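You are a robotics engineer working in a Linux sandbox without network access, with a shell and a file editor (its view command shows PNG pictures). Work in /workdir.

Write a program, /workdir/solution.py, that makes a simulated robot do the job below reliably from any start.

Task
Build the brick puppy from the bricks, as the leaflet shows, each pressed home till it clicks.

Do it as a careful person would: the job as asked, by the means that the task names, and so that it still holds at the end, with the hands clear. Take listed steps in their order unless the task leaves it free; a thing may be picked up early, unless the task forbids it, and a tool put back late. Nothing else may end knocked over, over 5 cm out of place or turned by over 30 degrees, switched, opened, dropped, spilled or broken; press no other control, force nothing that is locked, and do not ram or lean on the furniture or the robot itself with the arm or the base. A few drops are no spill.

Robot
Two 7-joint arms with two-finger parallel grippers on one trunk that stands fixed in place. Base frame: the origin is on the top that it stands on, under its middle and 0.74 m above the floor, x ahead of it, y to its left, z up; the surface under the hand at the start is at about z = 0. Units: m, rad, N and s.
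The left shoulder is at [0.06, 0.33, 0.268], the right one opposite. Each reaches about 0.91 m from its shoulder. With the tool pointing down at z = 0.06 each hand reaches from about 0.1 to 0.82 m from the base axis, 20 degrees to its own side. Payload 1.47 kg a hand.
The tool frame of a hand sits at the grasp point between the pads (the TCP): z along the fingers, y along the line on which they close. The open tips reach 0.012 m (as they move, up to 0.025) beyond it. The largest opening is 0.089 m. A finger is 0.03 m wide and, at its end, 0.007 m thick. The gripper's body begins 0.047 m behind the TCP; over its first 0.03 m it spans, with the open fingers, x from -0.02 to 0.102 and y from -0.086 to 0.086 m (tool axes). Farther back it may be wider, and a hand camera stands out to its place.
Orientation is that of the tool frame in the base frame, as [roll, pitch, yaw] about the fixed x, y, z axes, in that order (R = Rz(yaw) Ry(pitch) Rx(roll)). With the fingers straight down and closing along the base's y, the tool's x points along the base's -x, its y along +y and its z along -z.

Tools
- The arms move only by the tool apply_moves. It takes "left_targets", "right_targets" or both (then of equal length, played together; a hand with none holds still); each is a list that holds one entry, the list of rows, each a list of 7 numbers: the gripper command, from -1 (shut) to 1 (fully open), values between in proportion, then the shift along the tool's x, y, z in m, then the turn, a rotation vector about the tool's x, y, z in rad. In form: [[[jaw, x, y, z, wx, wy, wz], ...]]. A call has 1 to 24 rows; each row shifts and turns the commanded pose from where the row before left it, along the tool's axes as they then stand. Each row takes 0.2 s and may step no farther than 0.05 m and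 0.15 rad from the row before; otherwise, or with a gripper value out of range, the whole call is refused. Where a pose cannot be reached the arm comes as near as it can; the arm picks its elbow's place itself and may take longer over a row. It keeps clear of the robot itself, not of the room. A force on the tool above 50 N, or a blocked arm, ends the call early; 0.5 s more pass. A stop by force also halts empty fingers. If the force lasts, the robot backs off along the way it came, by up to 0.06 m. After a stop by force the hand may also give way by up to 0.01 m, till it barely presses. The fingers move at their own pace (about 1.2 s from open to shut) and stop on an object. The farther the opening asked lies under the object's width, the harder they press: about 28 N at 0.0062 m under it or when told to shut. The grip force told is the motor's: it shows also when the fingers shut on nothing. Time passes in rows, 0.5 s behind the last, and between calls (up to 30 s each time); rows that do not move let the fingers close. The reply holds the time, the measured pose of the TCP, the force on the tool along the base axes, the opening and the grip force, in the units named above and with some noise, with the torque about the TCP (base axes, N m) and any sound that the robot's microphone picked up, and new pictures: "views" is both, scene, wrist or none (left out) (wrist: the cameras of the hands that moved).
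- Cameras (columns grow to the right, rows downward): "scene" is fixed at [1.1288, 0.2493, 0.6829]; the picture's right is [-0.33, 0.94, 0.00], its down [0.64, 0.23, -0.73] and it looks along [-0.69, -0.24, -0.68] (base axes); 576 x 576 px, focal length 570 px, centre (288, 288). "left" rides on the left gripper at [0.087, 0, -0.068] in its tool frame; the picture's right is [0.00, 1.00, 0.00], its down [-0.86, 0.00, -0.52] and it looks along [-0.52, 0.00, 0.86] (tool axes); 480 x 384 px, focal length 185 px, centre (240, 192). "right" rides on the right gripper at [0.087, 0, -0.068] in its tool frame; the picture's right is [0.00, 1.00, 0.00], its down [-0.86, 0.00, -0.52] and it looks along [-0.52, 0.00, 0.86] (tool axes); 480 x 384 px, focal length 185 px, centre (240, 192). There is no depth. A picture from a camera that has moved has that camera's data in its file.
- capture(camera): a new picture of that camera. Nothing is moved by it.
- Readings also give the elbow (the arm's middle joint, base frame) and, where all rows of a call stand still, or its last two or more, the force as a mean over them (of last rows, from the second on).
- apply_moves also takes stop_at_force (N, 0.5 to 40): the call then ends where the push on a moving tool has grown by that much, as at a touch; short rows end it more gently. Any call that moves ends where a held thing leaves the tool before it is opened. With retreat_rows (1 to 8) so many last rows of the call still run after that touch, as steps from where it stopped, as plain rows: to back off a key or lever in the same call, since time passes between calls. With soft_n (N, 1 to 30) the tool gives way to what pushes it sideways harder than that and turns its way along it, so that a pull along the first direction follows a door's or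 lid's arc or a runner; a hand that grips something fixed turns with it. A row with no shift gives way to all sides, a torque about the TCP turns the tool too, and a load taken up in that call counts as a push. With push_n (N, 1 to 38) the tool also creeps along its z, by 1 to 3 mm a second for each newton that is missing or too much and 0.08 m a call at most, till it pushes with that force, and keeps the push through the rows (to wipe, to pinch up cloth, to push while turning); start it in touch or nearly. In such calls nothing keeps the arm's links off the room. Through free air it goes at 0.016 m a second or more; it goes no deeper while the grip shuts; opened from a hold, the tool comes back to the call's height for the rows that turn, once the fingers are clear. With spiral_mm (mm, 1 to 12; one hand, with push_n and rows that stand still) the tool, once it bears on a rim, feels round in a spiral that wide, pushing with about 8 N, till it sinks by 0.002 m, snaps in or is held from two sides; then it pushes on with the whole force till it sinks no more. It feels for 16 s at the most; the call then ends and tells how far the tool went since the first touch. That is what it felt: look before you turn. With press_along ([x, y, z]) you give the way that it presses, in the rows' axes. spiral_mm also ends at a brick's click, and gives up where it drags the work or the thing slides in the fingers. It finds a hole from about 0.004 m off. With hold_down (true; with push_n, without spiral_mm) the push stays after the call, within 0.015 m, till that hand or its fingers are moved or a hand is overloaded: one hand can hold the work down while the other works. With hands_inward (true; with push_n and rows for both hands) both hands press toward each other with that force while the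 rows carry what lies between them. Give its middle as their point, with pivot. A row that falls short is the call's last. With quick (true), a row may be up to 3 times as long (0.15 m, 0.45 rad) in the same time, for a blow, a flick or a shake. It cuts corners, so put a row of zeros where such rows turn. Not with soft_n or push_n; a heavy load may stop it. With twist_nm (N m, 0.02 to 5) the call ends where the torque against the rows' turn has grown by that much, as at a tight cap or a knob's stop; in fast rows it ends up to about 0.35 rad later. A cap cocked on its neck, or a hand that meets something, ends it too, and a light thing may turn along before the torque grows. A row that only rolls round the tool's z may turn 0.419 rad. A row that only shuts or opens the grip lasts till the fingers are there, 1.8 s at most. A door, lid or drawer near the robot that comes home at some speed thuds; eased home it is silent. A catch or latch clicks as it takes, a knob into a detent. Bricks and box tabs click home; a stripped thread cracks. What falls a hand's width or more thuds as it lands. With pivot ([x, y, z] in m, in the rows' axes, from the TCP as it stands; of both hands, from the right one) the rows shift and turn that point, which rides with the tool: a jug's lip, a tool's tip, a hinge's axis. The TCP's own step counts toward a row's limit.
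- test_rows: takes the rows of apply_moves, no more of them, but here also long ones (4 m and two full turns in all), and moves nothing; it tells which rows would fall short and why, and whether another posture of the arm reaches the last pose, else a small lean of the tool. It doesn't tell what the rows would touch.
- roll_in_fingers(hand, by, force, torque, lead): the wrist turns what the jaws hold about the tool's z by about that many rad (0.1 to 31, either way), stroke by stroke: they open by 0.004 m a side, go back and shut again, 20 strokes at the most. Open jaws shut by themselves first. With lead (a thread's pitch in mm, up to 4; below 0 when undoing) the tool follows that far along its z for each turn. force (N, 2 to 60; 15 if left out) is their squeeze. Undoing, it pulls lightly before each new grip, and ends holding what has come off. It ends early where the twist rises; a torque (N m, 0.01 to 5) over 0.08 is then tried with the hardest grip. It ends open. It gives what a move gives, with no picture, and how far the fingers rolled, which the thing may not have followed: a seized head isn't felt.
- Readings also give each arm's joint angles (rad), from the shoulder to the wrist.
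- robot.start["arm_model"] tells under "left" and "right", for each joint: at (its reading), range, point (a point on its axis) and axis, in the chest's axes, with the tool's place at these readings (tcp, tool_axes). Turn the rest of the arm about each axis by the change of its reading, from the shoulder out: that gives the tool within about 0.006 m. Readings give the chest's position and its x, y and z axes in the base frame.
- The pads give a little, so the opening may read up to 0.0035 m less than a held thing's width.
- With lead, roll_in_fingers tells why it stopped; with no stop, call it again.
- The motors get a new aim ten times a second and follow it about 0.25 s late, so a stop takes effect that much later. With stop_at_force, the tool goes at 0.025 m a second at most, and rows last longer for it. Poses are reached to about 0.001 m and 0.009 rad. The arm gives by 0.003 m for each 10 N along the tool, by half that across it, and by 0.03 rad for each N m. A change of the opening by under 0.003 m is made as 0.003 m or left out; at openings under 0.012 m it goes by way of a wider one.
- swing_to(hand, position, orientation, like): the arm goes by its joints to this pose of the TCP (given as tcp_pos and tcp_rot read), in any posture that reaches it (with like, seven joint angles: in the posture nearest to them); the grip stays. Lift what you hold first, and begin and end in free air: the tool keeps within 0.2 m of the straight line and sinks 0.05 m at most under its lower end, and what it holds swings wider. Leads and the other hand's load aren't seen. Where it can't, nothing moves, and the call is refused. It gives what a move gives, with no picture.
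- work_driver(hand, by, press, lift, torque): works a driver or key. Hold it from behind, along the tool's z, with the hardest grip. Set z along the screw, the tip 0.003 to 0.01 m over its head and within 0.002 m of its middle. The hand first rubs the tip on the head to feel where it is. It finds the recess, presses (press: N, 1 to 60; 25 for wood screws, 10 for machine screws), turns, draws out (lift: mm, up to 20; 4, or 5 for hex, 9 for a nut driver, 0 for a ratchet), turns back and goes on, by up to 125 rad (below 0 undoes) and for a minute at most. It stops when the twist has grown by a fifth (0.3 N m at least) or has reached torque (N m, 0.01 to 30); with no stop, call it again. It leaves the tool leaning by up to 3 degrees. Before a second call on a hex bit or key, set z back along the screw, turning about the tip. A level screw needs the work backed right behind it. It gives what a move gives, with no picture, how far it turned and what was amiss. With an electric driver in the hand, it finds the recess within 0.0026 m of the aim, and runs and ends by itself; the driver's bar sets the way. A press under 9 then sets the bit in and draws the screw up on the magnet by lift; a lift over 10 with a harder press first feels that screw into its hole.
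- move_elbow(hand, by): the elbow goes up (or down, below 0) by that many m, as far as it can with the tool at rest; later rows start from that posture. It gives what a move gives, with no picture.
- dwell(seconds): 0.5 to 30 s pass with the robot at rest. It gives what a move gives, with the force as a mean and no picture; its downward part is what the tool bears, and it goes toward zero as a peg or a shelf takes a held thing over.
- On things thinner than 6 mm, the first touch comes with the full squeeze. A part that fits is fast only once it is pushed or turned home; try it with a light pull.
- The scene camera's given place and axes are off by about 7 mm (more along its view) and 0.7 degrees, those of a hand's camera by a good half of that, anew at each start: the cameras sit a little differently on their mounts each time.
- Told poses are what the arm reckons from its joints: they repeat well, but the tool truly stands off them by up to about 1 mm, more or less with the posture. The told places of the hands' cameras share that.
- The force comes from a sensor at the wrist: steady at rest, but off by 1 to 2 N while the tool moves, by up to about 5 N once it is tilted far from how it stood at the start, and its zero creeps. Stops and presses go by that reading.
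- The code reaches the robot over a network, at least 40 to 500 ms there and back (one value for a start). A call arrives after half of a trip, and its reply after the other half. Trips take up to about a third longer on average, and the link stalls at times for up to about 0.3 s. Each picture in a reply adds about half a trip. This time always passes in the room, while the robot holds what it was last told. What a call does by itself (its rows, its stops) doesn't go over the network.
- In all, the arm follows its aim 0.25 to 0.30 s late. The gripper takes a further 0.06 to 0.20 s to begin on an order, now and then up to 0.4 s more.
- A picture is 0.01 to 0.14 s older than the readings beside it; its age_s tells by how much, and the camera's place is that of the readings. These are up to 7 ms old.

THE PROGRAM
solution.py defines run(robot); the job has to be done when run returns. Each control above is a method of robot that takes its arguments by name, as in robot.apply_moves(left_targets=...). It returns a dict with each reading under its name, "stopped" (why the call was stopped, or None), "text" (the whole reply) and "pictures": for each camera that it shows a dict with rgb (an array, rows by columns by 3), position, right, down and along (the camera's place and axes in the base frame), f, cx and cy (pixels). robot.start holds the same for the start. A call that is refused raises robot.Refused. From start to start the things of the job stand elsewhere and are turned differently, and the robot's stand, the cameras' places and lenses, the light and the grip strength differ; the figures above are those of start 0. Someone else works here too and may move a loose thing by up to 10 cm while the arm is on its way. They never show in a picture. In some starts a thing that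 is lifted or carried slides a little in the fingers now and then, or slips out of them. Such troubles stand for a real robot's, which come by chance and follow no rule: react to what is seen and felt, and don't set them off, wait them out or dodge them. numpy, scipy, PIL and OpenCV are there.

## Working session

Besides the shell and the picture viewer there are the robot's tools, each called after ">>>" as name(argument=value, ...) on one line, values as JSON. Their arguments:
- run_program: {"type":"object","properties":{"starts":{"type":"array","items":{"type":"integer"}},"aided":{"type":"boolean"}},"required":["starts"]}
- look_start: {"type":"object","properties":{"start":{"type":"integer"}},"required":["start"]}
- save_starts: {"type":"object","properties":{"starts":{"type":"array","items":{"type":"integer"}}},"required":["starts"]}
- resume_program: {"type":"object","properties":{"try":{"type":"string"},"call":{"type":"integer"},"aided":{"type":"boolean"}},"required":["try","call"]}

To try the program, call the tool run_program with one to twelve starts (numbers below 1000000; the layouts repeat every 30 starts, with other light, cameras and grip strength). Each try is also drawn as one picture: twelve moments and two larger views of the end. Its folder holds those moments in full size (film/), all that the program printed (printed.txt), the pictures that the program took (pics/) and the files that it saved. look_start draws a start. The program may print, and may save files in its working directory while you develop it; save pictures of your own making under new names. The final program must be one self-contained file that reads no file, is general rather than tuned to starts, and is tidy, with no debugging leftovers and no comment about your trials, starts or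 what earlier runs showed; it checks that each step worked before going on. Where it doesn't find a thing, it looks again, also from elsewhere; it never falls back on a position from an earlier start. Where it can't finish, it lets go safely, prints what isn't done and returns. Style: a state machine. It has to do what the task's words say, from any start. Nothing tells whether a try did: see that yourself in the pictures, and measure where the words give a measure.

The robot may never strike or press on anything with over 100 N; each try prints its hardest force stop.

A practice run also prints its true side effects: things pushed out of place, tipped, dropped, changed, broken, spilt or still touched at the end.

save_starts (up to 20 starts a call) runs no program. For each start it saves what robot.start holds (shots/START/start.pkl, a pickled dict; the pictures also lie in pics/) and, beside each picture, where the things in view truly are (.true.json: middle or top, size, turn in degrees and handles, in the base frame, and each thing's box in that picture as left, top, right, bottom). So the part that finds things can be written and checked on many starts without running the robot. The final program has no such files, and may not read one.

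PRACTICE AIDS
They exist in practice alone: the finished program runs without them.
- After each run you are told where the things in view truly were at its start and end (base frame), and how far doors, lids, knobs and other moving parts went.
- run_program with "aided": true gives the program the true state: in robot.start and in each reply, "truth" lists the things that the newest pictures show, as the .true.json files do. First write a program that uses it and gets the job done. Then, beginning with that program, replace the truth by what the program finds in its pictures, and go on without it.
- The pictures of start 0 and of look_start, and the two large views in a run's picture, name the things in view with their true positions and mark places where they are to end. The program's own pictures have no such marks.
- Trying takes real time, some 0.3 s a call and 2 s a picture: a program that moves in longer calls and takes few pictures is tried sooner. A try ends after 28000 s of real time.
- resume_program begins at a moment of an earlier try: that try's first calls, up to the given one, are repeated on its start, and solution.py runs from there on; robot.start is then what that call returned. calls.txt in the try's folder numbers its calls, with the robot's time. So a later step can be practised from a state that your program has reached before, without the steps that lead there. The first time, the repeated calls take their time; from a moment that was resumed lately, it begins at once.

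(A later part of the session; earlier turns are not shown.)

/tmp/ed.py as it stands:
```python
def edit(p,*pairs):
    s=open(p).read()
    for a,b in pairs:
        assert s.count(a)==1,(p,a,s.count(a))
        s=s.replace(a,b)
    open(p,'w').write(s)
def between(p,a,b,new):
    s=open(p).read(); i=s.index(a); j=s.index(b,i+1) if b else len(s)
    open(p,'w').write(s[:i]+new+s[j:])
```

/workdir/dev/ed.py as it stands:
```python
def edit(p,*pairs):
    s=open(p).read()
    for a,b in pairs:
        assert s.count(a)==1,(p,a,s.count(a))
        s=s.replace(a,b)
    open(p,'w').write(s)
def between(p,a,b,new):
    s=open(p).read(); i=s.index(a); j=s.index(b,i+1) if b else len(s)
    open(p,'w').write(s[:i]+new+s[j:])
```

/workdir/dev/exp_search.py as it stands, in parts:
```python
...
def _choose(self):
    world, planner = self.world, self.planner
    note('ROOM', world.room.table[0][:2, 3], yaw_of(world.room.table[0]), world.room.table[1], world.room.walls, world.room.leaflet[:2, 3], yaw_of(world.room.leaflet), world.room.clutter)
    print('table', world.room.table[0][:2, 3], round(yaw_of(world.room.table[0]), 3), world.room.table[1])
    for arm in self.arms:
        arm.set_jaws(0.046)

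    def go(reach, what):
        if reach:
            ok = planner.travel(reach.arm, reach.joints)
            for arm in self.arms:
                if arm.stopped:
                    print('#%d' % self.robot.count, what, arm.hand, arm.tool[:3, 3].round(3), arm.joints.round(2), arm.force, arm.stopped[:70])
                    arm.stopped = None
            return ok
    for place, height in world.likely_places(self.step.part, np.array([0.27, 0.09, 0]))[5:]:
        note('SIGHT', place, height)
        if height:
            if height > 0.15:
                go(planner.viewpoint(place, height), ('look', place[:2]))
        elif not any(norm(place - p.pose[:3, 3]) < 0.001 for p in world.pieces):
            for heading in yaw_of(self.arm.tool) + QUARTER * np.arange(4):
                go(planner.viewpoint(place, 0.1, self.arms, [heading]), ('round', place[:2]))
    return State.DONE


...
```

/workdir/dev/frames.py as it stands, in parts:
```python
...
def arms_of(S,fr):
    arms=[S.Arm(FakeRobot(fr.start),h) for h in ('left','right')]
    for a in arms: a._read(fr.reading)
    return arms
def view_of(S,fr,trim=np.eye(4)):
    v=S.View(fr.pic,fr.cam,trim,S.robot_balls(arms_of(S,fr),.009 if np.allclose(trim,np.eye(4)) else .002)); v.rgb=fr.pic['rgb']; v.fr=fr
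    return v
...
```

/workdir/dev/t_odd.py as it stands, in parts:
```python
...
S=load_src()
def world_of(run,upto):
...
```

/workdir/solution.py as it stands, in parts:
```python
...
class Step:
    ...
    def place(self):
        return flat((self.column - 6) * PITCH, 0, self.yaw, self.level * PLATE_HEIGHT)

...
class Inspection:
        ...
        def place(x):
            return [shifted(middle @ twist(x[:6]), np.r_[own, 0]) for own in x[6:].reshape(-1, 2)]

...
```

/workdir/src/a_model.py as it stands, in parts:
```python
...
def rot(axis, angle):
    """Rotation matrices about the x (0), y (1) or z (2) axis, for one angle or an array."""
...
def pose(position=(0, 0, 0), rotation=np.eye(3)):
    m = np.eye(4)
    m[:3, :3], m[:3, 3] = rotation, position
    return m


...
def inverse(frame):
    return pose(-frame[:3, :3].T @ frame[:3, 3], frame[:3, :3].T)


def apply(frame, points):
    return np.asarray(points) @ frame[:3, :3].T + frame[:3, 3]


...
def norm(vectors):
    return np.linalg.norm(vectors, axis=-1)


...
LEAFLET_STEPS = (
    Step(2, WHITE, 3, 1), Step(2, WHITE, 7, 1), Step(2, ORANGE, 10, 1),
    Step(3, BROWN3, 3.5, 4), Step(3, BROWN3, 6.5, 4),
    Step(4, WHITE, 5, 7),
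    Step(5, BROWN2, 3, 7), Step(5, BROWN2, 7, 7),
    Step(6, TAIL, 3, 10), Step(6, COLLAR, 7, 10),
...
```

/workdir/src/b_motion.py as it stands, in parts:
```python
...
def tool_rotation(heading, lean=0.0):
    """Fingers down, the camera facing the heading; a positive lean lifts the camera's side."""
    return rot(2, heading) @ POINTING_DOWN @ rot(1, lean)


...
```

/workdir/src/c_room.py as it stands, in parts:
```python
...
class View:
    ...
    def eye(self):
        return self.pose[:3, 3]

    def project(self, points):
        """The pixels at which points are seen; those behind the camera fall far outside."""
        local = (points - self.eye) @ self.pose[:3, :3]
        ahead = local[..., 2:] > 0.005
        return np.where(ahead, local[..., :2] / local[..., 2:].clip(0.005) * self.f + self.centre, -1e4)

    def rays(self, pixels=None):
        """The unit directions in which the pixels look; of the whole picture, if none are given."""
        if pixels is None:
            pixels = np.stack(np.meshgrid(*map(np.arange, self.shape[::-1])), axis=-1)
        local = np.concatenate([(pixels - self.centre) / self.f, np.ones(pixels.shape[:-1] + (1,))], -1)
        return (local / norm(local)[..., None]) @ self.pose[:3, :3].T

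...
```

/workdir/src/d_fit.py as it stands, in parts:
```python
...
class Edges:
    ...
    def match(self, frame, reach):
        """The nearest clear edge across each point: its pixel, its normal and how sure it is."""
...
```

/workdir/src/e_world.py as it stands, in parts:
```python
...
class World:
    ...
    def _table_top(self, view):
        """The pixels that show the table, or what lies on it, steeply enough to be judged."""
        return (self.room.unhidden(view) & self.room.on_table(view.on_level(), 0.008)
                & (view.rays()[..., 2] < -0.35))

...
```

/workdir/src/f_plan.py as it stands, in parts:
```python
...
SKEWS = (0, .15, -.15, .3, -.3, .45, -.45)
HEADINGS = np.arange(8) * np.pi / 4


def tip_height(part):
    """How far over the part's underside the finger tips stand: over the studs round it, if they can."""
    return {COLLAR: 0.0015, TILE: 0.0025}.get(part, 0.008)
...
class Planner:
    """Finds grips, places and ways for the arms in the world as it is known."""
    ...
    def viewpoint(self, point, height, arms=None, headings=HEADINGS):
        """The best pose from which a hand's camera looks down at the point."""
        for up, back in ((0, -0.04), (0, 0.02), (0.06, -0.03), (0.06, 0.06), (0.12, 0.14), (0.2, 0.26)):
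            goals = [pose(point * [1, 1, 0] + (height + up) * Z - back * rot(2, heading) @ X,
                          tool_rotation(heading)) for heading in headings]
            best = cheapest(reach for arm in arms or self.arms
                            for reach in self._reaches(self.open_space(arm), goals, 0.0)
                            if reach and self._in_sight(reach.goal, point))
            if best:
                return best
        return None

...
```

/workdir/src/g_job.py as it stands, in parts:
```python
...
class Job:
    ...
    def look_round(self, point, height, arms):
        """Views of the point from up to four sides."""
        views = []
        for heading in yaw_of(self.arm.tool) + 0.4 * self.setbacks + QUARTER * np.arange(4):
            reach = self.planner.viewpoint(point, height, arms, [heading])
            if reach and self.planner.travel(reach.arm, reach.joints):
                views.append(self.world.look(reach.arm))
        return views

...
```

```bash
cd /workdir/dev; export OMP_NUM_THREADS=1; cat > t_far.py <<'E'
from t_odd import *
run='030_start3007'; P=np.array([0.857,0.02,0.012])
F,W=world_of(run,480)
print([(p.part.name,p.pose[:2,3].round(3),round(p.doubt,2)) for p in W.pieces])
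tiles=[]
for f in F:
    if f.call>484: break
    v=view_of(S,f,W.trims.get(f.cam,np.eye(4)) if f.call>30 else np.eye(4)); x,y=v.project(P).astype(int)
    if 0<x<480 and 0<y<335:
        clear=W._table_top(v)
        if v.clear[y,x]:
            print(f.call,f.state,f.cam,v.eye.round(2),(x,y),'clear',clear[y,x],'rayz %.2f'%v.rays()[y,x,2],'dist %.2f'%S.norm(P-v.eye))
E
timeout 500 python t_far.py; sed -n 1,45p ../runs/030_start3007/notes.txt | grep SAW | cut -c1-700; sed -n '/#317 /,/#400 /p' ../runs/030_start3007/notes.txt | grep "apply" | cut -c1-75
```

```text
[('beige slope', array([ 0.418, -0.089]), np.float64(0.72)), ('brown 2x4 brick', array([0.574, 0.256]), np.float64(0.72)), ('white 2x2 brick', array([ 0.553, -0.164]), np.float64(0.73)), ('white 2x2 brick', array([ 0.669, -0.129]), np.float64(0.79)), ('red 2x2 plate', array([0.562, 0.15 ]), np.float64(0.72)), ('brown tile', array([0.501, 0.16 ]), np.float64(0.73)), ('brown tile', array([0.574, 0.039]), np.float64(0.74)), ('black 2x4 brick', array([0.828, 0.11 ]), np.float64(0.85)), ('brown tile', array([0.865, 0.014]), np.float64(0.94)), ('brown 2x3 brick', array([0.141, 0.073]), np.float64(0.83)), ('white 2x2 brick', array([0.214, 0.033]), np.float64(0.79)), ('brown 2x3 brick', array([0.196, 0.254]), np.float64(0.8)), ('white slope', array([ 0.255, -0.074]), np.float64(0.75)), ('orange 2x2 brick', array([ 0.149, -0.02 ]), np.float64(0.87))]
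5 SURVEY left [0.38 0.18 0.43] (np.int64(190), np.int64(251)) clear True rayz -0.64 dist 0.65
7 SURVEY left [0.46 0.09 0.43] (np.int64(9), np.int64(28)) clear True rayz -0.72 dist 0.58
11 SURVEY left [0.47 0.27 0.43] (np.int64(390), np.int64(188)) clear True rayz -0.67 dist 0.62
18 SURVEY right [ 0.41 -0.31  0.43] (np.int64(80), np.int64(213)) clear True rayz -0.60 dist 0.69
147 CALIBRATE left [0.37 0.04 0.21] (np.int64(274), np.int64(326)) clear True rayz -0.38 dist 0.52
280 INSPECT right [0.34 0.18 0.2 ] (np.int64(462), np.int64(301)) clear False rayz -0.33 dist 0.57
316 SEARCH left [0.51 0.01 0.38] (np.int64(241), np.int64(229)) clear True rayz -0.73 dist 0.50
340 SEARCH left [ 0.42 -0.25  0.25] (np.int64(4), np.int64(249)) clear True rayz -0.42 dist 0.57
359 SEARCH left [0.51 0.24 0.45] (np.int64(165), np.int64(215)) clear True rayz -0.73 dist 0.60
375 SEARCH right [ 0.51 -0.2   0.44] (np.int64(313), np.int64(215)) clear True rayz -0.73 dist 0.59
393 SEARCH right [ 0.51 -0.42  0.44] (np.int64(386), np.int64(215)) clear True rayz -0.61 dist 0.71
419 INSPECT right [0.52 0.01 0.36] (np.int64(241), np.int64(233)) clear True rayz -0.72 dist 0.49
442 INSPECT left [0.37 0.22 0.17] (np.int64(29), np.int64(323)) clear False rayz -0.29 dist 0.55
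483 INSPECT left [0.59 0.23 0.17] (np.int64(49), np.int64(270)) clear True rayz -0.43 dist 0.37
SAW find_plate (array([ 0.4315,  0.0292, -0.0066]), np.float64(0.1187))
SAW scan [('beige slope', 0.427, -0.085, 0.0), ('brown 2x3 brick', 0.586, 0.258, 0.0), ('white 2x2 brick', 0.559, -0.163, 0.0), ('white 2x2 brick', 0.675, -0.126, 0.0), ('red 2x2 plate', 0.571, 0.154, 0.0), ('brown tile', 0.51, 0.162, 0.0), ('brown tile', 0.589, 0.044, 0.0), ('black 2x4 brick', 0.837, 0.105, 0.0), ('brown tile', 0.871, 0.022, 0.0)]
SAW find_plate (array([ 0.4238,  0.0342, -0.0059]), np.float64(0.1176))
SAW scan [('brown 2x4 brick', 0.579, 0.262, 0.0), ('red 2x2 plate', 0.566, 0.156, 0.0), ('brown tile', 0.504, 0.166, 0.0), ('brown tile', 0.578, 0.048, 0.0), ('black 2x4 brick', 0.828, 0.11, 0.0), ('brown 2x3 brick', 0.141, 0.073, 0.0), ('white 2x2 brick', 0.214, 0.033, 0.0), ('brown 2x3 brick', 0.195, 0.262, 0.0)]
SAW find_plate (array([ 0.4192,  0.0268, -0.0066]), np.float64(0.1174))
SAW scan [('brown 2x4 brick', 0.574, 0.256, 0.0), ('white 2x2 brick', 0.549, -0.164, 0.0), ('red 2x2 plate', 0.562, 0.15, 0.0), ('brown tile', 0.501, 0.16, 0.0), ('brown tile', 0.574, 0.039, 0.0), ('white slope', 0.255, -0.071, 0.0)]
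SAW find_plate (array([ 0.4263,  0.0223, -0.0065]), np.float64(0.1168))
SAW scan [('brown tile', 0.865, 0.014, 0.0), ('brown 2x3 brick', 0.196, 0.254, 0.0), ('orange 2x2 brick', 0.155, -0.023, 0.0)]
SAW find_plate (array([ 0.4223,  0.0298, -0.0001]), np.float64(0.1143))
SAW scan [('beige slope', 0.421, -0.09, 0.0), ('white 2x2 brick', 0.555, -0.168, 0.0), ('white 2x2 brick', 0.671, -0.13, 0.0), ('white slope', 0.255, -0.074, 0.0)]
SAW find_plate None
SAW scan [('beige slope', 0.418, -0.089, 0.0), ('white 2x2 brick', 0.551, -0.167, 0.0), ('white 2x2 brick', 0.669, -0.129, 0.0)]
SAW find_plate (array([0.423 , 0.0337, 0.0034]), np.float64(0.1257))
SAW scan [('white 2x2 brick', 0.553, -0.164, 0.0)]
SAW find_plate (array([0.4248, 0.0303, 0.0002]), np.float64(0.1215))
SAW scan [('orange 2x2 brick', 0.149, -0.02, 0.0)]
  #318 apply left 691.5  [0.6881, 0.1103, 0.2302] F [0.2, 0.0, -0.6] w 0.04
  #321 apply left 699.4  [0.6097, 0.2865, 0.1097] F [0.0, -0.3, -0.4] w 0.0
  #324 apply left 705.5  [0.4484, 0.2682, 0.1803] F [0.3, -0.2, -0.7] w 0.0
  #326 apply left 711.0  [0.4199, 0.0597, 0.1803] F [0.0, -0.1, -0.6] w 0.0
  #329 apply left 718.1  [0.2399, 0.2402, 0.1798] F [0.4, -0.3, -0.4] w 0.0
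  #331 apply left 724.8  [0.1994, 0.0601, 0.1796] F [0.1, -0.1, -0.3] w 0.0
  #334 apply left 733.5  [0.6, 0.2405, 0.1799] F [-0.1, -0.2, -0.7] w 0.046
  #336 apply left 738.7  [0.612, 0.0481, 0.1801] F [0.2, -0.2, -0.7] w 0.04
  #340 apply left 749.8  [0.4193, -0.1599, 0.1798] F [0.0, 0.0, -0.6] w 0.0
  #343 apply right 760.5  [0.2278, -0.1717, 0.1803] F [0.4, 0.1, 0.0] w 0.0
  #348 apply left 771.8  [-0.02, 0.22, 0.1798] F [0.1, -0.2, -0.6] w 0.0464
  #351 apply left 778.5  [0.0225, 0.0619, 0.24] F [0.0, -0.2, -0.4] w 0.046
  #354 apply right 785.6  [0.5997, -0.2006, 0.1801] F [0.1, 0.1, -0.2] w 0.
  #359 apply left 801.3  [0.6, 0.2403, 0.3803] F [0.0, -0.3, -0.4] w 0.0464
  #375 apply right 843.4  [0.5999, -0.2001, 0.38] F [0.2, 0.1, -0.2] w 0.04
  #377 apply right 850.3  [0.6825, -0.3776, 0.2396] F [0.4, 0.1, -0.3] w 0.
  #384 apply left 865.7  [-0.0196, -0.16, 0.3801] F [0.1, 0.0, -0.6] w 0.04
  #393 apply right 888.6  [0.5996, -0.4199, 0.3797] F [0.1, -0.3, -0.6] w 0
  #397 apply right 898.5  [0.3199, 0.1401, 0.1331] F [0.4, -0.2, -0.7] w 0.
  #399 apply right 903.1  [0.3603, 0.1001, 0.1329] F [0.5, -0.2, -0.8] w 0.
```

```bash
cd /workdir/dev; f=../runs/030_start3004/notes.txt; sed -n '/STATE CARRY 13/,$p' $f | cut -c1-150 | grep -v "^SAW find" | head -90; python - <<'E'
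import glob,re,collections
for f in sorted(glob.glob('/workdir/runs/030*/notes.txt')):
    st=None; out=''
    for l in open(f):
        if l.startswith('STATE'): 
            st=l.split()[1]
            if st=='CALIBRATE': out+=' |'
        m=re.match(r'  #\d+ apply \w+ [\d.]+  \[(.*?)\]',l)
        if m and st=='CALIBRATE': out+=' %.2f'%float(m.group(1).split(',')[2])
    print(f[-15:-10],out)
E
```

```text
STATE CARRY 13 brown tile cpu 97 
  #468 swing left 721.4  [0.4982, 0.0095, 0.1184] F [-0.4, 0.5, 0.9] w 0.0316 
  #469 swing left 723.5  [0.4898, 0.1628, 0.181] F [0.0, 0.0, 0.6] w 0.0316 
  #470 apply left 725.1  [0.4894, 0.1639, 0.1812] F [-0.3, 0.1, 0.3] w 0.0316 
SAW held [-0.18  0.04  0.  ]
STATE ALIGN 13 brown tile cpu 97 
  #471 apply left 726.4  [0.4886, 0.1631, 0.1683] F [0.1, 0.4, 0.3] w 0.0316 
  #472 apply left 728.0 {'stop_at_force': 5} [0.4896, 0.163, 0.1452] F [-0.1, 0.3, 0.5] w 0.0316 
  #473 apply left 728.8  [0.4895, 0.163, 0.1453] F [0.0, 0.2, 0.6] w 0.0316 
SAW held [ 0.21 -0.16  0.01]
  #474 apply left 729.9  [0.4895, 0.163, 0.1453] F [0.0, 0.2, 0.5] w 0.0316 
  #475 apply left 730.7  [0.4878, 0.1633, 0.1451] F [0.0, 0.2, 0.3] w 0.0316 
  #476 apply left 731.5  [0.4892, 0.164, 0.1454] F [0.0, 0.2, 0.5] w 0.0316 
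  #477 apply left 732.3  [0.4891, 0.1637, 0.1453] F [-0.1, 0.2, 0.5] w 0.0316 
  #478 apply left 733.1  [0.4891, 0.1637, 0.1453] F [0.0, 0.2, 0.6] w 0.0316 
SAW held [ 0.22 -0.13  0.  ]
STATE PRESS 13 brown tile cpu 98 
GOAL 13 0 [0.4887 0.1634 0.1363] yaw -1.1464
  #479 apply left 734.6  [0.4878, 0.1632, 0.1453] F [-0.1, 0.1, 0.5] w 0.0316 
  #480 apply left 735.4  [0.4879, 0.1632, 0.1453] F [-0.1, 0.0, 0.6] w 0.0316 
  #481 apply left 736.2  [0.4893, 0.1638, 0.1453] F [-0.1, 0.2, 0.4] w 0.0316 
  #482 apply left 737.0  [0.4892, 0.1638, 0.1452] F [-0.1, 0.2, 0.4] w 0.0316 
  #483 apply left 737.8  [0.4879, 0.1632, 0.145] F [0.3, 0.7, 0.6] w 0.0316 
  #484 apply left 738.6  [0.488, 0.1632, 0.1451] F [0.2, 0.6, 0.6] w 0.0316 
  #485 apply left 739.4  [0.489, 0.1637, 0.1452] F [-0.2, 0.4, 0.4] w 0.0316 
  #486 apply left 740.2  [0.4889, 0.1637, 0.1452] F [0.0, 0.5, 0.5] w 0.0316 
  #487 apply left 742.7 {'stop_at_force': 3} [0.4891, 0.1638, 0.1407] F [-0.5, 0.2, 0.7] w 0.0316 ["stopped in row 10 (left hand): the force on the to
  #488 apply left 743.9  [0.4882, 0.1638, 0.1403] F [-0.4, -0.8, 5.4] w 0.0316 
  #489 apply left 745.1  [0.4882, 0.1638, 0.1403] F [-1.0, -0.4, 10.4] w 0.0316 
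  #490 apply left 746.3  [0.4882, 0.1638, 0.1402] F [-0.6, -0.6, 14.5] w 0.0316 
  #491 apply left 747.4  [0.4886, 0.1636, 0.1402] F [-0.1, -0.7, 16.9] w 0.0316 
  #492 apply left 748.2  [0.4884, 0.1637, 0.1402] F [0.5, -1.8, 18.1] w 0.0316 
  #493 apply left 749.0  [0.4886, 0.1637, 0.1401] F [-0.4, -1.4, 19.7] w 0.0316 
  #494 apply left 751.0  [0.4875, 0.1651, 0.1402] F [-0.3, 0.4, 1.4] w 0.0316 
  #495 apply left 751.8  [0.4875, 0.1648, 0.1453] F [0.0, 0.3, 0.3] w 0.0316 
  #496 apply left 752.6  [0.4875, 0.1648, 0.1451] F [-0.1, 0.4, 0.4] w 0.0316 
SAW held [ 0.23 -0.07  0.01]
STATE ALIGN 13 brown tile cpu 99 
  #497 apply left 753.9  [0.4881, 0.1639, 0.1452] F [-0.2, 0.4, 0.2] w 0.0316 
  #498 apply left 754.7  [0.4881, 0.164, 0.1452] F [-0.2, 0.3, 0.0] w 0.0316 
SAW held [ 0.24 -0.12  0.01]
STATE PRESS 13 brown tile cpu 99 
GOAL 13 1 [0.4879 0.1642 0.1362] yaw -1.1473
  #499 apply left 756.0  [0.4874, 0.1651, 0.1451] F [-0.2, 0.3, 0.4] w 0.0316 
  #500 apply left 756.8  [0.488, 0.164, 0.1451] F [0.0, 0.2, 0.5] w 0.0316 
  #501 apply left 757.7  [0.488, 0.1643, 0.1451] F [0.0, 0.0, 0.5] w 0.0316 
  #502 apply left 760.1 {'stop_at_force': 3} [0.488, 0.1646, 0.1402] F [-0.2, 0.1, 0.9] w 0.0316 ["stopped in row 9 (left hand): the force on the tool
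  #503 apply left 761.3  [0.4881, 0.1646, 0.1401] F [-1.5, -0.3, 5.8] w 0.0316 
  #504 apply left 762.5  [0.488, 0.1646, 0.1401] F [-1.4, -0.4, 10.0] w 0.0316 
  #505 apply left 763.7  [0.4881, 0.1646, 0.1401] F [-1.2, -0.4, 14.2] w 0.0316 
  #506 apply left 764.9  [0.4882, 0.1645, 0.14] F [-0.3, -0.7, 16.8] w 0.0316 
  #507 apply left 765.9  [0.4881, 0.1646, 0.14] F [-0.2, -1.8, 18.2] w 0.0316 
  #508 apply left 766.7  [0.488, 0.1646, 0.14] F [0.5, -1.4, 19.2] w 0.0316 
  #509 apply left 768.9  [0.488, 0.1646, 0.1401] F [-0.5, 0.4, 3.1] w 0.0316 
  #510 apply left 769.7  [0.4878, 0.1645, 0.1442] F [-0.1, 0.2, 0.2] w 0.0316 
  #511 apply left 770.5  [0.4878, 0.1644, 0.1442] F [-0.1, 0.2, 0.2] w 0.0316 
SAW held [ 0.25 -0.04  0.01]
STATE ALIGN 13 brown tile cpu 100 
  #512 apply left 771.8  [0.4878, 0.1644, 0.1442] F [0.0, 0.1, 0.3] w 0.0316 
SAW held [ 0.26 -0.01  0.01]
STATE PRESS 13 brown tile cpu 100 
GOAL 13 2 [0.4879 0.1642 0.1363] yaw -1.1465
  #513 apply left 773.1  [0.4873, 0.1655, 0.145] F [-0.2, 0.3, 0.4] w 0.0316 
  #514 apply left 775.6 {'stop_at_force': 3} [0.4875, 0.1656, 0.1403] F [-0.2, 0.3, 1.0] w 0.0316 ["stopped in row 10 (left hand): the force on the to
  #515 apply left 776.8  [0.4876, 0.1656, 0.1403] F [-1.5, -0.1, 6.1] w 0.0316 
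  #516 apply left 778.0  [0.4875, 0.1657, 0.1402] F [-1.3, -0.2, 10.4] w 0.0316 
  #517 apply left 779.2  [0.4875, 0.1656, 0.1402] F [-0.8, -0.3, 14.5] w 0.0316 
  #518 apply left 780.4  [0.4875, 0.1655, 0.1402] F [0.0, -0.9, 17.0] w 0.0316 
  #519 apply left 781.2  [0.4877, 0.1658, 0.1402] F [0.1, -1.7, 18.0] w 0.0316 
  #520 apply left 782.0  [0.4877, 0.1657, 0.1401] F [-1.0, -1.6, 20.3] w 0.0316 
  #521 apply left 784.2  [0.4878, 0.167, 0.1402] F [-0.6, -0.2, 1.6] w 0.0316 
  #522 apply left 785.0  [0.488, 0.1669, 0.1446] F [0.1, 0.2, 0.5] w 0.0316 
  #523 apply left 785.8  [0.4879, 0.1669, 0.1446] F [-0.1, 0.3, 0.4] w 0.0316 
SAW held [ 0.24 -0.04  0.01]
STATE ALIGN 13 brown tile cpu 101 
  #524 apply left 787.2  [0.4881, 0.1643, 0.1457] F [-0.2, 0.1, 0.5] w 0.0316 
  #525 apply left 788.0  [0.4887, 0.166, 0.1456] F [-0.2, 0.4, 0.7] w 0.0316 
  #526 apply left 788.8  [0.4889, 0.1648, 0.1455] F [-0.2, 0.4, 0.5] w 0.0316 
  #527 apply left 789.6  [0.4872, 0.1652, 0.1451] F [0.1, 0.2, 0.5] w 0.0316 
  #528 apply left 790.4  [0.489, 0.1647, 0.1453] F [0.0, 0.3, 0.6] w 0.0316 
  #529 apply left 791.2  [0.4887, 0.1661, 0.1452] F [0.0, 0.2, 0.5] w 0.0316 
  #530 apply left 792.0  [0.489, 0.1649, 0.1452] F [-0.3, 0.3, 0.5] w 0.0316 
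  #531 apply left 792.8  [0.4874, 0.1654, 0.1448] F [-0.3, 0.4, 0.3] w 0.0316 
  #532 apply left 793.6  [0.4876, 0.1653, 0.145] F [-0.2, 0.6, 0.3] w 0.0316 
SAW held [ 0.21 -0.07  0.  ]
  #533 apply left 794.9  [0.489, 0.1648, 0.1451] F [-0.3, 0.4, 0.2] w 0.0316 
  #534 apply left 795.7  [0.4888, 0.1648, 0.145] F [-0.3, 0.3, 0.2] w 0.0316 
  #535 apply left 796.5  [0.4888, 0.1648, 0.145] F [-0.3, 0.3, 0.3] w 0.0316 
SAW held [ 0.27 -0.07  0.01]
STATE PRESS 13 brown tile cpu 102 
t3001  | 0.10 0.10 0.10 0.10 | 0.14 0.14 0.14 0.14
t3002  | 0.10 0.10 0.10 0.10 | 0.12 0.12 0.12 0.12
t3004  | 0.10 0.10 0.10 0.10 | 0.12 0.12 0.12 0.12
t3005  | 0.10 0.10 0.10 0.10 | 0.12 0.12 0.12 0.12
t3007  | 0.10 0.10 0.10 0.10 | 0.14 0.14 0.14 0.14
t3008  | 0.10 0.10 0.10 0.10 | 0.14 0.14 0.14 0.14
t3010  | 0.10 0.10 0.10 0.10 | 0.12 0.12 0.12 0.12
t3011  | 0.10 0.10 0.10 0.10
t3014  | 0.10 0.10 0.10 0.10 | 0.16 0.16 0.16 0.16
t3016  | 0.10 0.10 0.10 0.10 | 0.14 0.14 0.14 0.14
t3017  | 0.10 0.10 0.10 0.10 | 0.30 0.10
t3019  | 0.10 0.10 0.10 0.10 | 0.12 0.12 0.12 0.12
```

```bash
cd /workdir/dev; python - <<'E'
from ed import *
edit('/workdir/src/f_plan.py',
("""        for up, back in ((0, -0.04), (0, 0.02), (0.06, -0.03), (0.06, 0.06), (0.12, 0.14), (0.2, 0.26)):
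            goals = [pose(point * [1, 1, 0] + (height + up) * Z - back * rot(2, heading) @ X,
                          tool_rotation(heading)) for heading in headings]
""","""        for up, back, lean in VIEWPOINTS:
            goals = [pose(point * [1, 1, 0] + (height + up) * Z - back * rot(2, heading) @ X,
                          tool_rotation(heading, lean)) for heading in headings]
"""),
("""HEADINGS = np.arange(8) * np.pi / 4
""","""HEADINGS = np.arange(8) * np.pi / 4
# For looking at a place, the best first: how much higher and how far back the tool stands, and its lean.
VIEWPOINTS = ((0, -0.04, 0), (0, 0.02, 0), (0.06, -0.03, 0), (0.06, 0.06, 0), (0, -0.09, 0.6), (0, -0.13, 1.0),
              (0.12, 0.14, 0), (0.2, 0.26, 0))
"""))
E
export OMP_NUM_THREADS=1; cat > t_vp.py <<'E'
from t_odd import *
F,W=world_of('030_start3007',300); W.built=list(S.LEAFLET_STEPS[:7])
W.arms=arms_of(S,[f for f in F if f.call<=312][-1]); P=S.Planner(W.arms,W)
for pt in [(0.865,0.014,0),(0.95,0.0,0),(0.9,0.3,0),(1.0,0.2,0),(0.86,-0.2,0),(0.1,0,0),(0.05,-0.2,0),(-0.1,0.1,0)]:
    pt=np.array(pt)
    for h,hs in ((0.11,S.HEADINGS),)+tuple((0.1,[a]) for a in 0.1+S.QUARTER*np.arange(4)):
        r=P.viewpoint(pt,h,None,hs)
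        if r is None: print(pt[:2],None,end=' | '); continue
        cam=r.goal@S.CAMERA_MOUNT; l=S.apply(S.inverse(cam),pt)
        print(pt[:2] if len(hs)>1 else '',r.arm.hand[0],'tilt %.1f d %.2f row %d'%(np.arccos(-r.goal[2,2].clip(-1,1)),S.norm(l),192+185*l[1]/l[2]),end=' | ')
    print()
E
timeout 300 python t_vp.py
```

```text
[0.865 0.014] r tilt 0.6 d 0.22 row 154 |  r tilt 0.0 d 0.51 row 231 | [0.865 0.014] None |  r tilt 0.6 d 0.21 row 151 | [0.865 0.014] None | 
[0.95 0.  ] r tilt 1.0 d 0.26 row 171 | [0.95 0.  ] None | [0.95 0.  ] None |  r tilt 1.0 d 0.25 row 167 | [0.95 0.  ] None | 
[0.9 0.3] l tilt 0.6 d 0.22 row 154 |  l tilt 0.0 d 0.51 row 231 | [0.9 0.3] None |  l tilt 0.6 d 0.21 row 151 | [0.9 0.3] None | 
[1.  0.2] l tilt 1.0 d 0.26 row 171 | [1.  0.2] None | [1.  0.2] None |  l tilt 1.0 d 0.25 row 167 | [1.  0.2] None | 
[ 0.86 -0.2 ] r tilt 0.6 d 0.22 row 154 |  r tilt 0.0 d 0.37 row 214 | [ 0.86 -0.2 ] None |  r tilt 0.6 d 0.21 row 151 | [ 0.86 -0.2 ] None | 
[0.1 0. ] r tilt 0.0 d 0.18 row 137 |  r tilt 0.0 d 0.17 row 140 |  r tilt 0.0 d 0.23 row 134 |  r tilt 0.0 d 0.20 row 196 |  r tilt 0.0 d 0.23 row 134 | 
[ 0.05 -0.2 ] r tilt 0.6 d 0.22 row 154 |  r tilt 0.6 d 0.21 row 151 | [ 0.05 -0.2 ] None |  l tilt 1.0 d 0.25 row 167 |  l tilt 0.0 d 0.37 row 214 | 
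[-0.1  0.1] l tilt 0.0 d 0.18 row 137 |  l tilt 0.0 d 0.17 row 140 |  l tilt 0.0 d 0.17 row 140 |  l tilt 0.0 d 0.17 row 140 |  l tilt 0.0 d 0.20 row 196 | 
```

```bash
cd /workdir/dev; python - <<'E'
from ed import *
edit('/workdir/src/g_job.py',
("""            reach = self.planner.viewpoint(point, height, arms, [heading])
""","""            reach = (self.planner.viewpoint(point, height, arms, [heading]) or
                     self.planner.viewpoint(point, height, arms, [heading - 0.55, heading + 0.55]))
"""))
edit('/workdir/dev/exp_search.py',
("""go(planner.viewpoint(place, 0.1, self.arms, [heading]), ('round', place[:2]))""",
"""go(planner.viewpoint(place, 0.1, self.arms, [heading]) or planner.viewpoint(place, 0.1, self.arms, [heading - .55, heading + .55]), ('round', place[:2]))"""))
E
export OMP_NUM_THREADS=1; (timeout 560 python mock.py $(seq 0 14) > /tmp/m1.txt 2>&1 &  timeout 560 python mock.py $(seq 15 29) > /tmp/m2.txt 2>&1; wait); cat /tmp/m1.txt /tmp/m2.txt | grep -c "built 14"; cat /tmp/m1.txt /tmp/m2.txt | grep -v "^presses\|The puppy is built\|built 14"; cd ..; cat src/*.py dev/trace.py dev/exp_search.py dev/wrap.py > solution.py; python -m py_compile solution.py
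```

```text
30
drag [ 0.0318  0.0318 -0.    ]
drag [ 0.045 -0.    -0.   ]
```

>>> run_program(starts=[2127,4,26,20,10], aided=true)

```text
start 2127: the program ran to its end; ended at 754 s after 313 calls; force stops 0; side effects: none; picture: runs/031_start2127/film.png
truly, at the start (base frame, m): green base plate middle [0.258, 0.25, 0.005], turned -47.0 degrees; white two-by-two brick middle [0.483, 0.466, 0.012], turned -147.0 degrees; white two-by-two brick middle [0.355, 0.069, 0.012], turned 165.0 degrees; orange two-by-two brick middle [0.286, 0.05, 0.012], turned -18.0 degrees; brown two-by-three brick middle [0.227, -0.055, 0.012], turned 142.0 degrees; brown two-by-three brick middle [0.116, 0.193, 0.012], turned -73.0 degrees; white two-by-two brick middle [0.379, 0.333, 0.012], turned -133.0 degrees; brown two-by-two brick middle [0.065, 0.095, 0.012], turned -116.0 degrees; brown two-by-two brick middle [0.507, 0.073, 0.012], turned 120.0 degrees; white two-by-two sloped brick middle [-0.001, -0.208, 0.012], turned -122.0 degrees; red two-by-two building plate middle [0.413, 0.411, 0.005], turned -151.0 degrees; brown two-by-four brick middle [0.676, 0.316, 0.012], turned 162.0 degrees; black two-by-four brick middle [0.488, 0.363, 0.012], turned -41.0 degrees; beige two-by-two sloped brick middle [0.665, 0.132, 0.012], turned -123.0 degrees; brown two-by-two building tile middle [0.464, 0.178, 0.003], turned -6.0 degrees; leaflet middle [0.555, -0.141, 0.133], turned -143.0 degrees
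truly, at the end (base frame, m): green base plate middle [0.258, 0.25, 0.005], turned -47.0 degrees; white two-by-two brick middle [0.483, 0.466, 0.012], turned -147.0 degrees; white two-by-two brick middle [0.355, 0.069, 0.012], turned 165.0 degrees; orange two-by-two brick middle [0.286, 0.05, 0.012], turned -18.0 degrees; brown two-by-three brick middle [0.227, -0.055, 0.012], turned 142.0 degrees; brown two-by-three brick middle [0.116, 0.193, 0.012], turned -73.0 degrees; white two-by-two brick middle [0.379, 0.333, 0.012], turned -133.0 degrees; brown two-by-two brick middle [0.065, 0.095, 0.012], turned -116.0 degrees; brown two-by-two brick middle [0.507, 0.073, 0.012], turned 120.0 degrees; white two-by-two sloped brick middle [-0.001, -0.208, 0.012], turned -122.0 degrees; red two-by-two building plate middle [0.413, 0.411, 0.005], turned -151.0 degrees; brown two-by-four brick middle [0.676, 0.316, 0.012], turned 162.0 degrees; black two-by-four brick middle [0.488, 0.363, 0.012], turned -41.0 degrees; beige two-by-two sloped brick middle [0.665, 0.132, 0.012], turned -123.0 degrees; brown two-by-two building tile middle [0.464, 0.178, 0.003], turned -6.0 degrees
table [0.3492 0.0746] 0.79 [0.6975 0.4364]
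real 1014 s, cpu 44 s

start 4: the program ran to its end; ended at 646 s after 285 calls; force stops 0; side effects: pressed on porch wall west with the arm or base; picture: runs/031_start4/film.png
truly, at the start (base frame, m): green base plate middle [0.49, 0.164, 0.005], turned 113.0 degrees; white two-by-two brick middle [0.68, -0.131, 0.012], turned 64.0 degrees; white two-by-two brick middle [0.461, -0.13, 0.012], turned 23.0 degrees; orange two-by-two brick middle [0.175, 0.051, 0.012], turned -48.0 degrees; brown two-by-three brick middle [0.33, 0.113, 0.012], turned -162.0 degrees; brown two-by-three brick middle [0.314, -0.072, 0.012], turned 96.0 degrees; white two-by-two brick middle [0.831, 0.221, 0.012], turned 14.0 degrees; brown two-by-two brick middle [0.256, 0.039, 0.012], turned 1.0 degrees; brown two-by-two brick middle [0.612, -0.077, 0.012], turned 81.0 degrees; white two-by-two sloped brick middle [0.24, 0.139, 0.012], turned -37.0 degrees; red two-by-two building plate middle [0.31, 0.057, 0.005], turned 8.0 degrees; brown two-by-four brick middle [0.556, -0.184, 0.012], turned -13.0 degrees; black two-by-four brick middle [0.692, -0.023, 0.012], turned 59.0 degrees; beige two-by-two sloped brick middle [0.683, 0.233, 0.012], turned -162.0 degrees; brown two-by-two building tile middle [0.498, 0.009, 0.003], turned 72.0 degrees; leaflet middle [0.56, -0.325, 0.133], turned 178.0 degrees
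truly, at the end (base frame, m): green base plate middle [0.49, 0.164, 0.005], turned 113.0 degrees; white two-by-two brick middle [0.68, -0.131, 0.012], turned 64.0 degrees; white two-by-two brick middle [0.461, -0.13, 0.012], turned 23.0 degrees; orange two-by-two brick middle [0.175, 0.051, 0.012], turned -48.0 degrees; brown two-by-three brick middle [0.33, 0.113, 0.012], turned -162.0 degrees; brown two-by-three brick middle [0.314, -0.072, 0.012], turned 96.0 degrees; white two-by-two brick middle [0.831, 0.221, 0.012], turned 14.0 degrees; brown two-by-two brick middle [0.256, 0.039, 0.012], turned 1.0 degrees; brown two-by-two brick middle [0.612, -0.077, 0.012], turned 81.0 degrees; white two-by-two sloped brick middle [0.24, 0.139, 0.012], turned -37.0 degrees; red two-by-two building plate middle [0.31, 0.057, 0.005], turned 8.0 degrees; brown two-by-four brick middle [0.556, -0.184, 0.012], turned -13.0 degrees; black two-by-four brick middle [0.692, -0.023, 0.012], turned 59.0 degrees; beige two-by-two sloped brick middle [0.683, 0.233, 0.012], turned -162.0 degrees; brown two-by-two building tile middle [0.498, 0.009, 0.003], turned 72.0 degrees; leaflet middle [0.56, -0.325, 0.133], turned 178.0 degrees
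table [ 0.4491 -0.0431] 0.013 [0.686  0.4308]
real 895 s, cpu 62 s

start 26: the program ran to its end; ended at 534 s after 202 calls; force stops 0; side effects: none; picture: runs/031_start26/film.png
truly, at the start (base frame, m): green base plate middle [0.449, -0.03, 0.005], turned 102.0 degrees; white two-by-two brick middle [0.6, 0.069, 0.012], turned -55.0 degrees; white two-by-two brick middle [0.326, 0.199, 0.012], turned 103.0 degrees; orange two-by-two brick middle [0.279, -0.009, 0.012], turned 110.0 degrees; brown two-by-three brick middle [0.478, 0.178, 0.012], turned -149.0 degrees; brown two-by-three brick middle [0.075, -0.047, 0.012], turned 87.0 degrees; white two-by-two brick middle [0.633, 0.176, 0.012], turned 176.0 degrees; brown two-by-two brick middle [0.198, -0.035, 0.012], turned -127.0 degrees; brown two-by-two brick middle [0.671, 0.096, 0.012], turned -47.0 degrees; white two-by-two sloped brick middle [0.098, 0.217, 0.012], turned -15.0 degrees; red two-by-two building plate middle [0.749, 0.094, 0.005], turned -95.0 degrees; brown two-by-four brick middle [0.764, -0.132, 0.012], turned 128.0 degrees; black two-by-four brick middle [0.816, 0.105, 0.012], turned 45.0 degrees; beige two-by-two sloped brick middle [0.593, -0.058, 0.012], turned 114.0 degrees; brown two-by-two building tile middle [0.398, 0.125, 0.003], turned -29.0 degrees; leaflet middle [0.344, -0.336, 0.133], turned 174.0 degrees
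truly, at the end (base frame, m): green base plate middle [0.449, -0.03, 0.005], turned 102.0 degrees; white two-by-two brick middle [0.6, 0.069, 0.012], turned -55.0 degrees; white two-by-two brick middle [0.326, 0.199, 0.012], turned 103.0 degrees; orange two-by-two brick middle [0.279, -0.009, 0.012], turned 110.0 degrees; brown two-by-three brick middle [0.478, 0.178, 0.012], turned -149.0 degrees; brown two-by-three brick middle [0.075, -0.047, 0.012], turned 87.0 degrees; white two-by-two brick middle [0.633, 0.176, 0.012], turned 176.0 degrees; brown two-by-two brick middle [0.198, -0.035, 0.012], turned -127.0 degrees; brown two-by-two brick middle [0.671, 0.096, 0.012], turned -47.0 degrees; white two-by-two sloped brick middle [0.098, 0.217, 0.012], turned -15.0 degrees; red two-by-two building plate middle [0.749, 0.094, 0.005], turned -95.0 degrees; brown two-by-four brick middle [0.764, -0.132, 0.012], turned 128.0 degrees; black two-by-four brick middle [0.816, 0.105, 0.012], turned 45.0 degrees; beige two-by-two sloped brick middle [0.593, -0.058, 0.012], turned 114.0 degrees; brown two-by-two building tile middle [0.398, 0.125, 0.003], turned -29.0 degrees; sidewalk chalk box middle [1.0, -0.365, 0.023], turned -168.0 degrees
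table [ 0.4434 -0.0374] 3.124 [0.6894 0.4305]
real 769 s, cpu 59 s

start 20: the program ran to its end; ended at 718 s after 263 calls; force stops 0; side effects: none; picture: runs/031_start20/film.png
truly, at the start (base frame, m): green base plate middle [0.349, -0.113, 0.005], turned 176.0 degrees; white two-by-two brick middle [0.213, 0.422, 0.012], turned 114.0 degrees; white two-by-two brick middle [0.146, -0.43, 0.012], turned 132.0 degrees; orange two-by-two brick middle [0.496, -0.295, 0.012], turned -90.0 degrees; brown two-by-three brick middle [0.474, 0.007, 0.012], turned -162.0 degrees; brown two-by-three brick middle [0.187, -0.129, 0.012], turned -153.0 degrees; white two-by-two brick middle [0.209, 0.284, 0.012], turned 48.0 degrees; brown two-by-two brick middle [0.185, -0.367, 0.012], turned 175.0 degrees; brown two-by-two brick middle [0.329, 0.36, 0.012], turned -148.0 degrees; white two-by-two sloped brick middle [0.225, 0.061, 0.012], turned -33.0 degrees; red two-by-two building plate middle [0.325, 0.163, 0.005], turned 64.0 degrees; brown two-by-four brick middle [0.18, 0.186, 0.012], turned -120.0 degrees; black two-by-four brick middle [0.119, 0.06, 0.012], turned 38.0 degrees; beige two-by-two sloped brick middle [0.396, 0.114, 0.012], turned -154.0 degrees; brown two-by-two building tile middle [0.093, 0.23, 0.003], turned 65.0 degrees; leaflet middle [0.639, -0.014, 0.133], turned -96.0 degrees
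truly, at the end (base frame, m): green base plate middle [0.349, -0.113, 0.005], turned 176.0 degrees; white two-by-two brick middle [0.213, 0.422, 0.012], turned 114.0 degrees; white two-by-two brick middle [0.146, -0.43, 0.012], turned 132.0 degrees; orange two-by-two brick middle [0.496, -0.295, 0.012], turned -90.0 degrees; brown two-by-three brick middle [0.474, 0.007, 0.012], turned -162.0 degrees; brown two-by-three brick middle [0.187, -0.129, 0.012], turned -153.0 degrees; white two-by-two brick middle [0.209, 0.284, 0.012], turned 48.0 degrees; brown two-by-two brick middle [0.185, -0.367, 0.012], turned 175.0 degrees; brown two-by-two brick middle [0.329, 0.36, 0.012], turned -148.0 degrees; white two-by-two sloped brick middle [0.225, 0.061, 0.012], turned -33.0 degrees; red two-by-two building plate middle [0.325, 0.163, 0.005], turned 64.0 degrees; brown two-by-four brick middle [0.18, 0.186, 0.012], turned -120.0 degrees; black two-by-four brick middle [0.119, 0.06, 0.012], turned 38.0 degrees; beige two-by-two sloped brick middle [0.396, 0.114, 0.012], turned -154.0 degrees; brown two-by-two building tile middle [0.093, 0.23, 0.003], turned 65.0 degrees; leaflet middle [0.639, -0.014, 0.133], turned -96.0 degrees
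table [ 0.3445 -0.0534] 1.58 [0.696 0.438]
real 899 s, cpu 37 s

start 10: the program ran to its end; ended at 803 s after 303 calls; force stops 2, the hardest at 64 N; side effects: none; picture: runs/031_start10/film.png
truly, at the start (base frame, m): green base plate middle [0.294, -0.084, 0.005], turned 138.0 degrees; white two-by-two brick middle [0.027, -0.223, 0.012], turned -150.0 degrees; white two-by-two brick middle [0.338, -0.455, 0.012], turned 176.0 degrees; orange two-by-two brick middle [0.392, -0.261, 0.012], turned -129.0 degrees; brown two-by-three brick middle [0.498, -0.496, 0.012], turned -179.0 degrees; brown two-by-three brick middle [0.36, -0.342, 0.012], turned -179.0 degrees; white two-by-two brick middle [0.372, 0.001, 0.012], turned -36.0 degrees; brown two-by-two brick middle [0.447, -0.02, 0.012], turned 166.0 degrees; white two-by-two sloped brick middle [0.564, -0.13, 0.012], turned 17.0 degrees; brown two-by-four brick middle [0.09, -0.179, 0.012], turned 149.0 degrees; black two-by-four brick middle [0.181, -0.147, 0.012], turned 61.0 degrees; beige two-by-two sloped brick middle [0.127, -0.046, 0.012], turned 154.0 degrees; brown two-by-two building tile middle [0.009, 0.095, 0.003], turned -128.0 degrees; leaflet middle [0.629, 0.046, 0.133], turned -50.0 degrees
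truly, at the end (base frame, m): green base plate middle [0.294, -0.084, 0.005], turned 138.0 degrees; white two-by-two brick middle [0.027, -0.223, 0.012], turned -150.0 degrees; white two-by-two brick middle [0.338, -0.455, 0.012], turned 176.0 degrees; orange two-by-two brick middle [0.392, -0.261, 0.012], turned -129.0 degrees; brown two-by-three brick middle [0.498, -0.496, 0.012], turned -179.0 degrees; brown two-by-three brick middle [0.36, -0.342, 0.012], turned -179.0 degrees; white two-by-two brick middle [0.372, 0.001, 0.012], turned -36.0 degrees; brown two-by-two brick middle [0.447, -0.02, 0.012], turned 166.0 degrees; brown two-by-two brick middle [0.111, 0.2, 0.012], turned 18.0 degrees; white two-by-two sloped brick middle [0.564, -0.13, 0.012], turned 17.0 degrees; brown two-by-four brick middle [0.09, -0.179, 0.012], turned 149.0 degrees; black two-by-four brick middle [0.181, -0.147, 0.012], turned 61.0 degrees; beige two-by-two sloped brick middle [0.127, -0.046, 0.012], turned 154.0 degrees; sidewalk chalk box middle [0.187, 0.541, 0.023], turned -33.0 degrees
table [ 0.3409 -0.0701] 2.352 [0.708  0.4505]
#70 ('look', array([0.2 , 0.68])) left [0.286 0.541 0.297] [-0.69 -0.58 -0.05  2.37 -0.02  1.36 -2.61] [-0.2  0.2  0.1] stopped (left hand): the force on the tool passed its limit at 50 N (t
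#272 ('round', array([0.2 , 0.68])) left [0.24  0.598 0.176] [-1.06 -0.6   0.42  2.83 -0.56  0.78  1.78] [ -9.3 -18.   11.4] stopped (left hand): the force on the tool passed its limit at 64 N (t
real 1069 s, cpu 47 s
```

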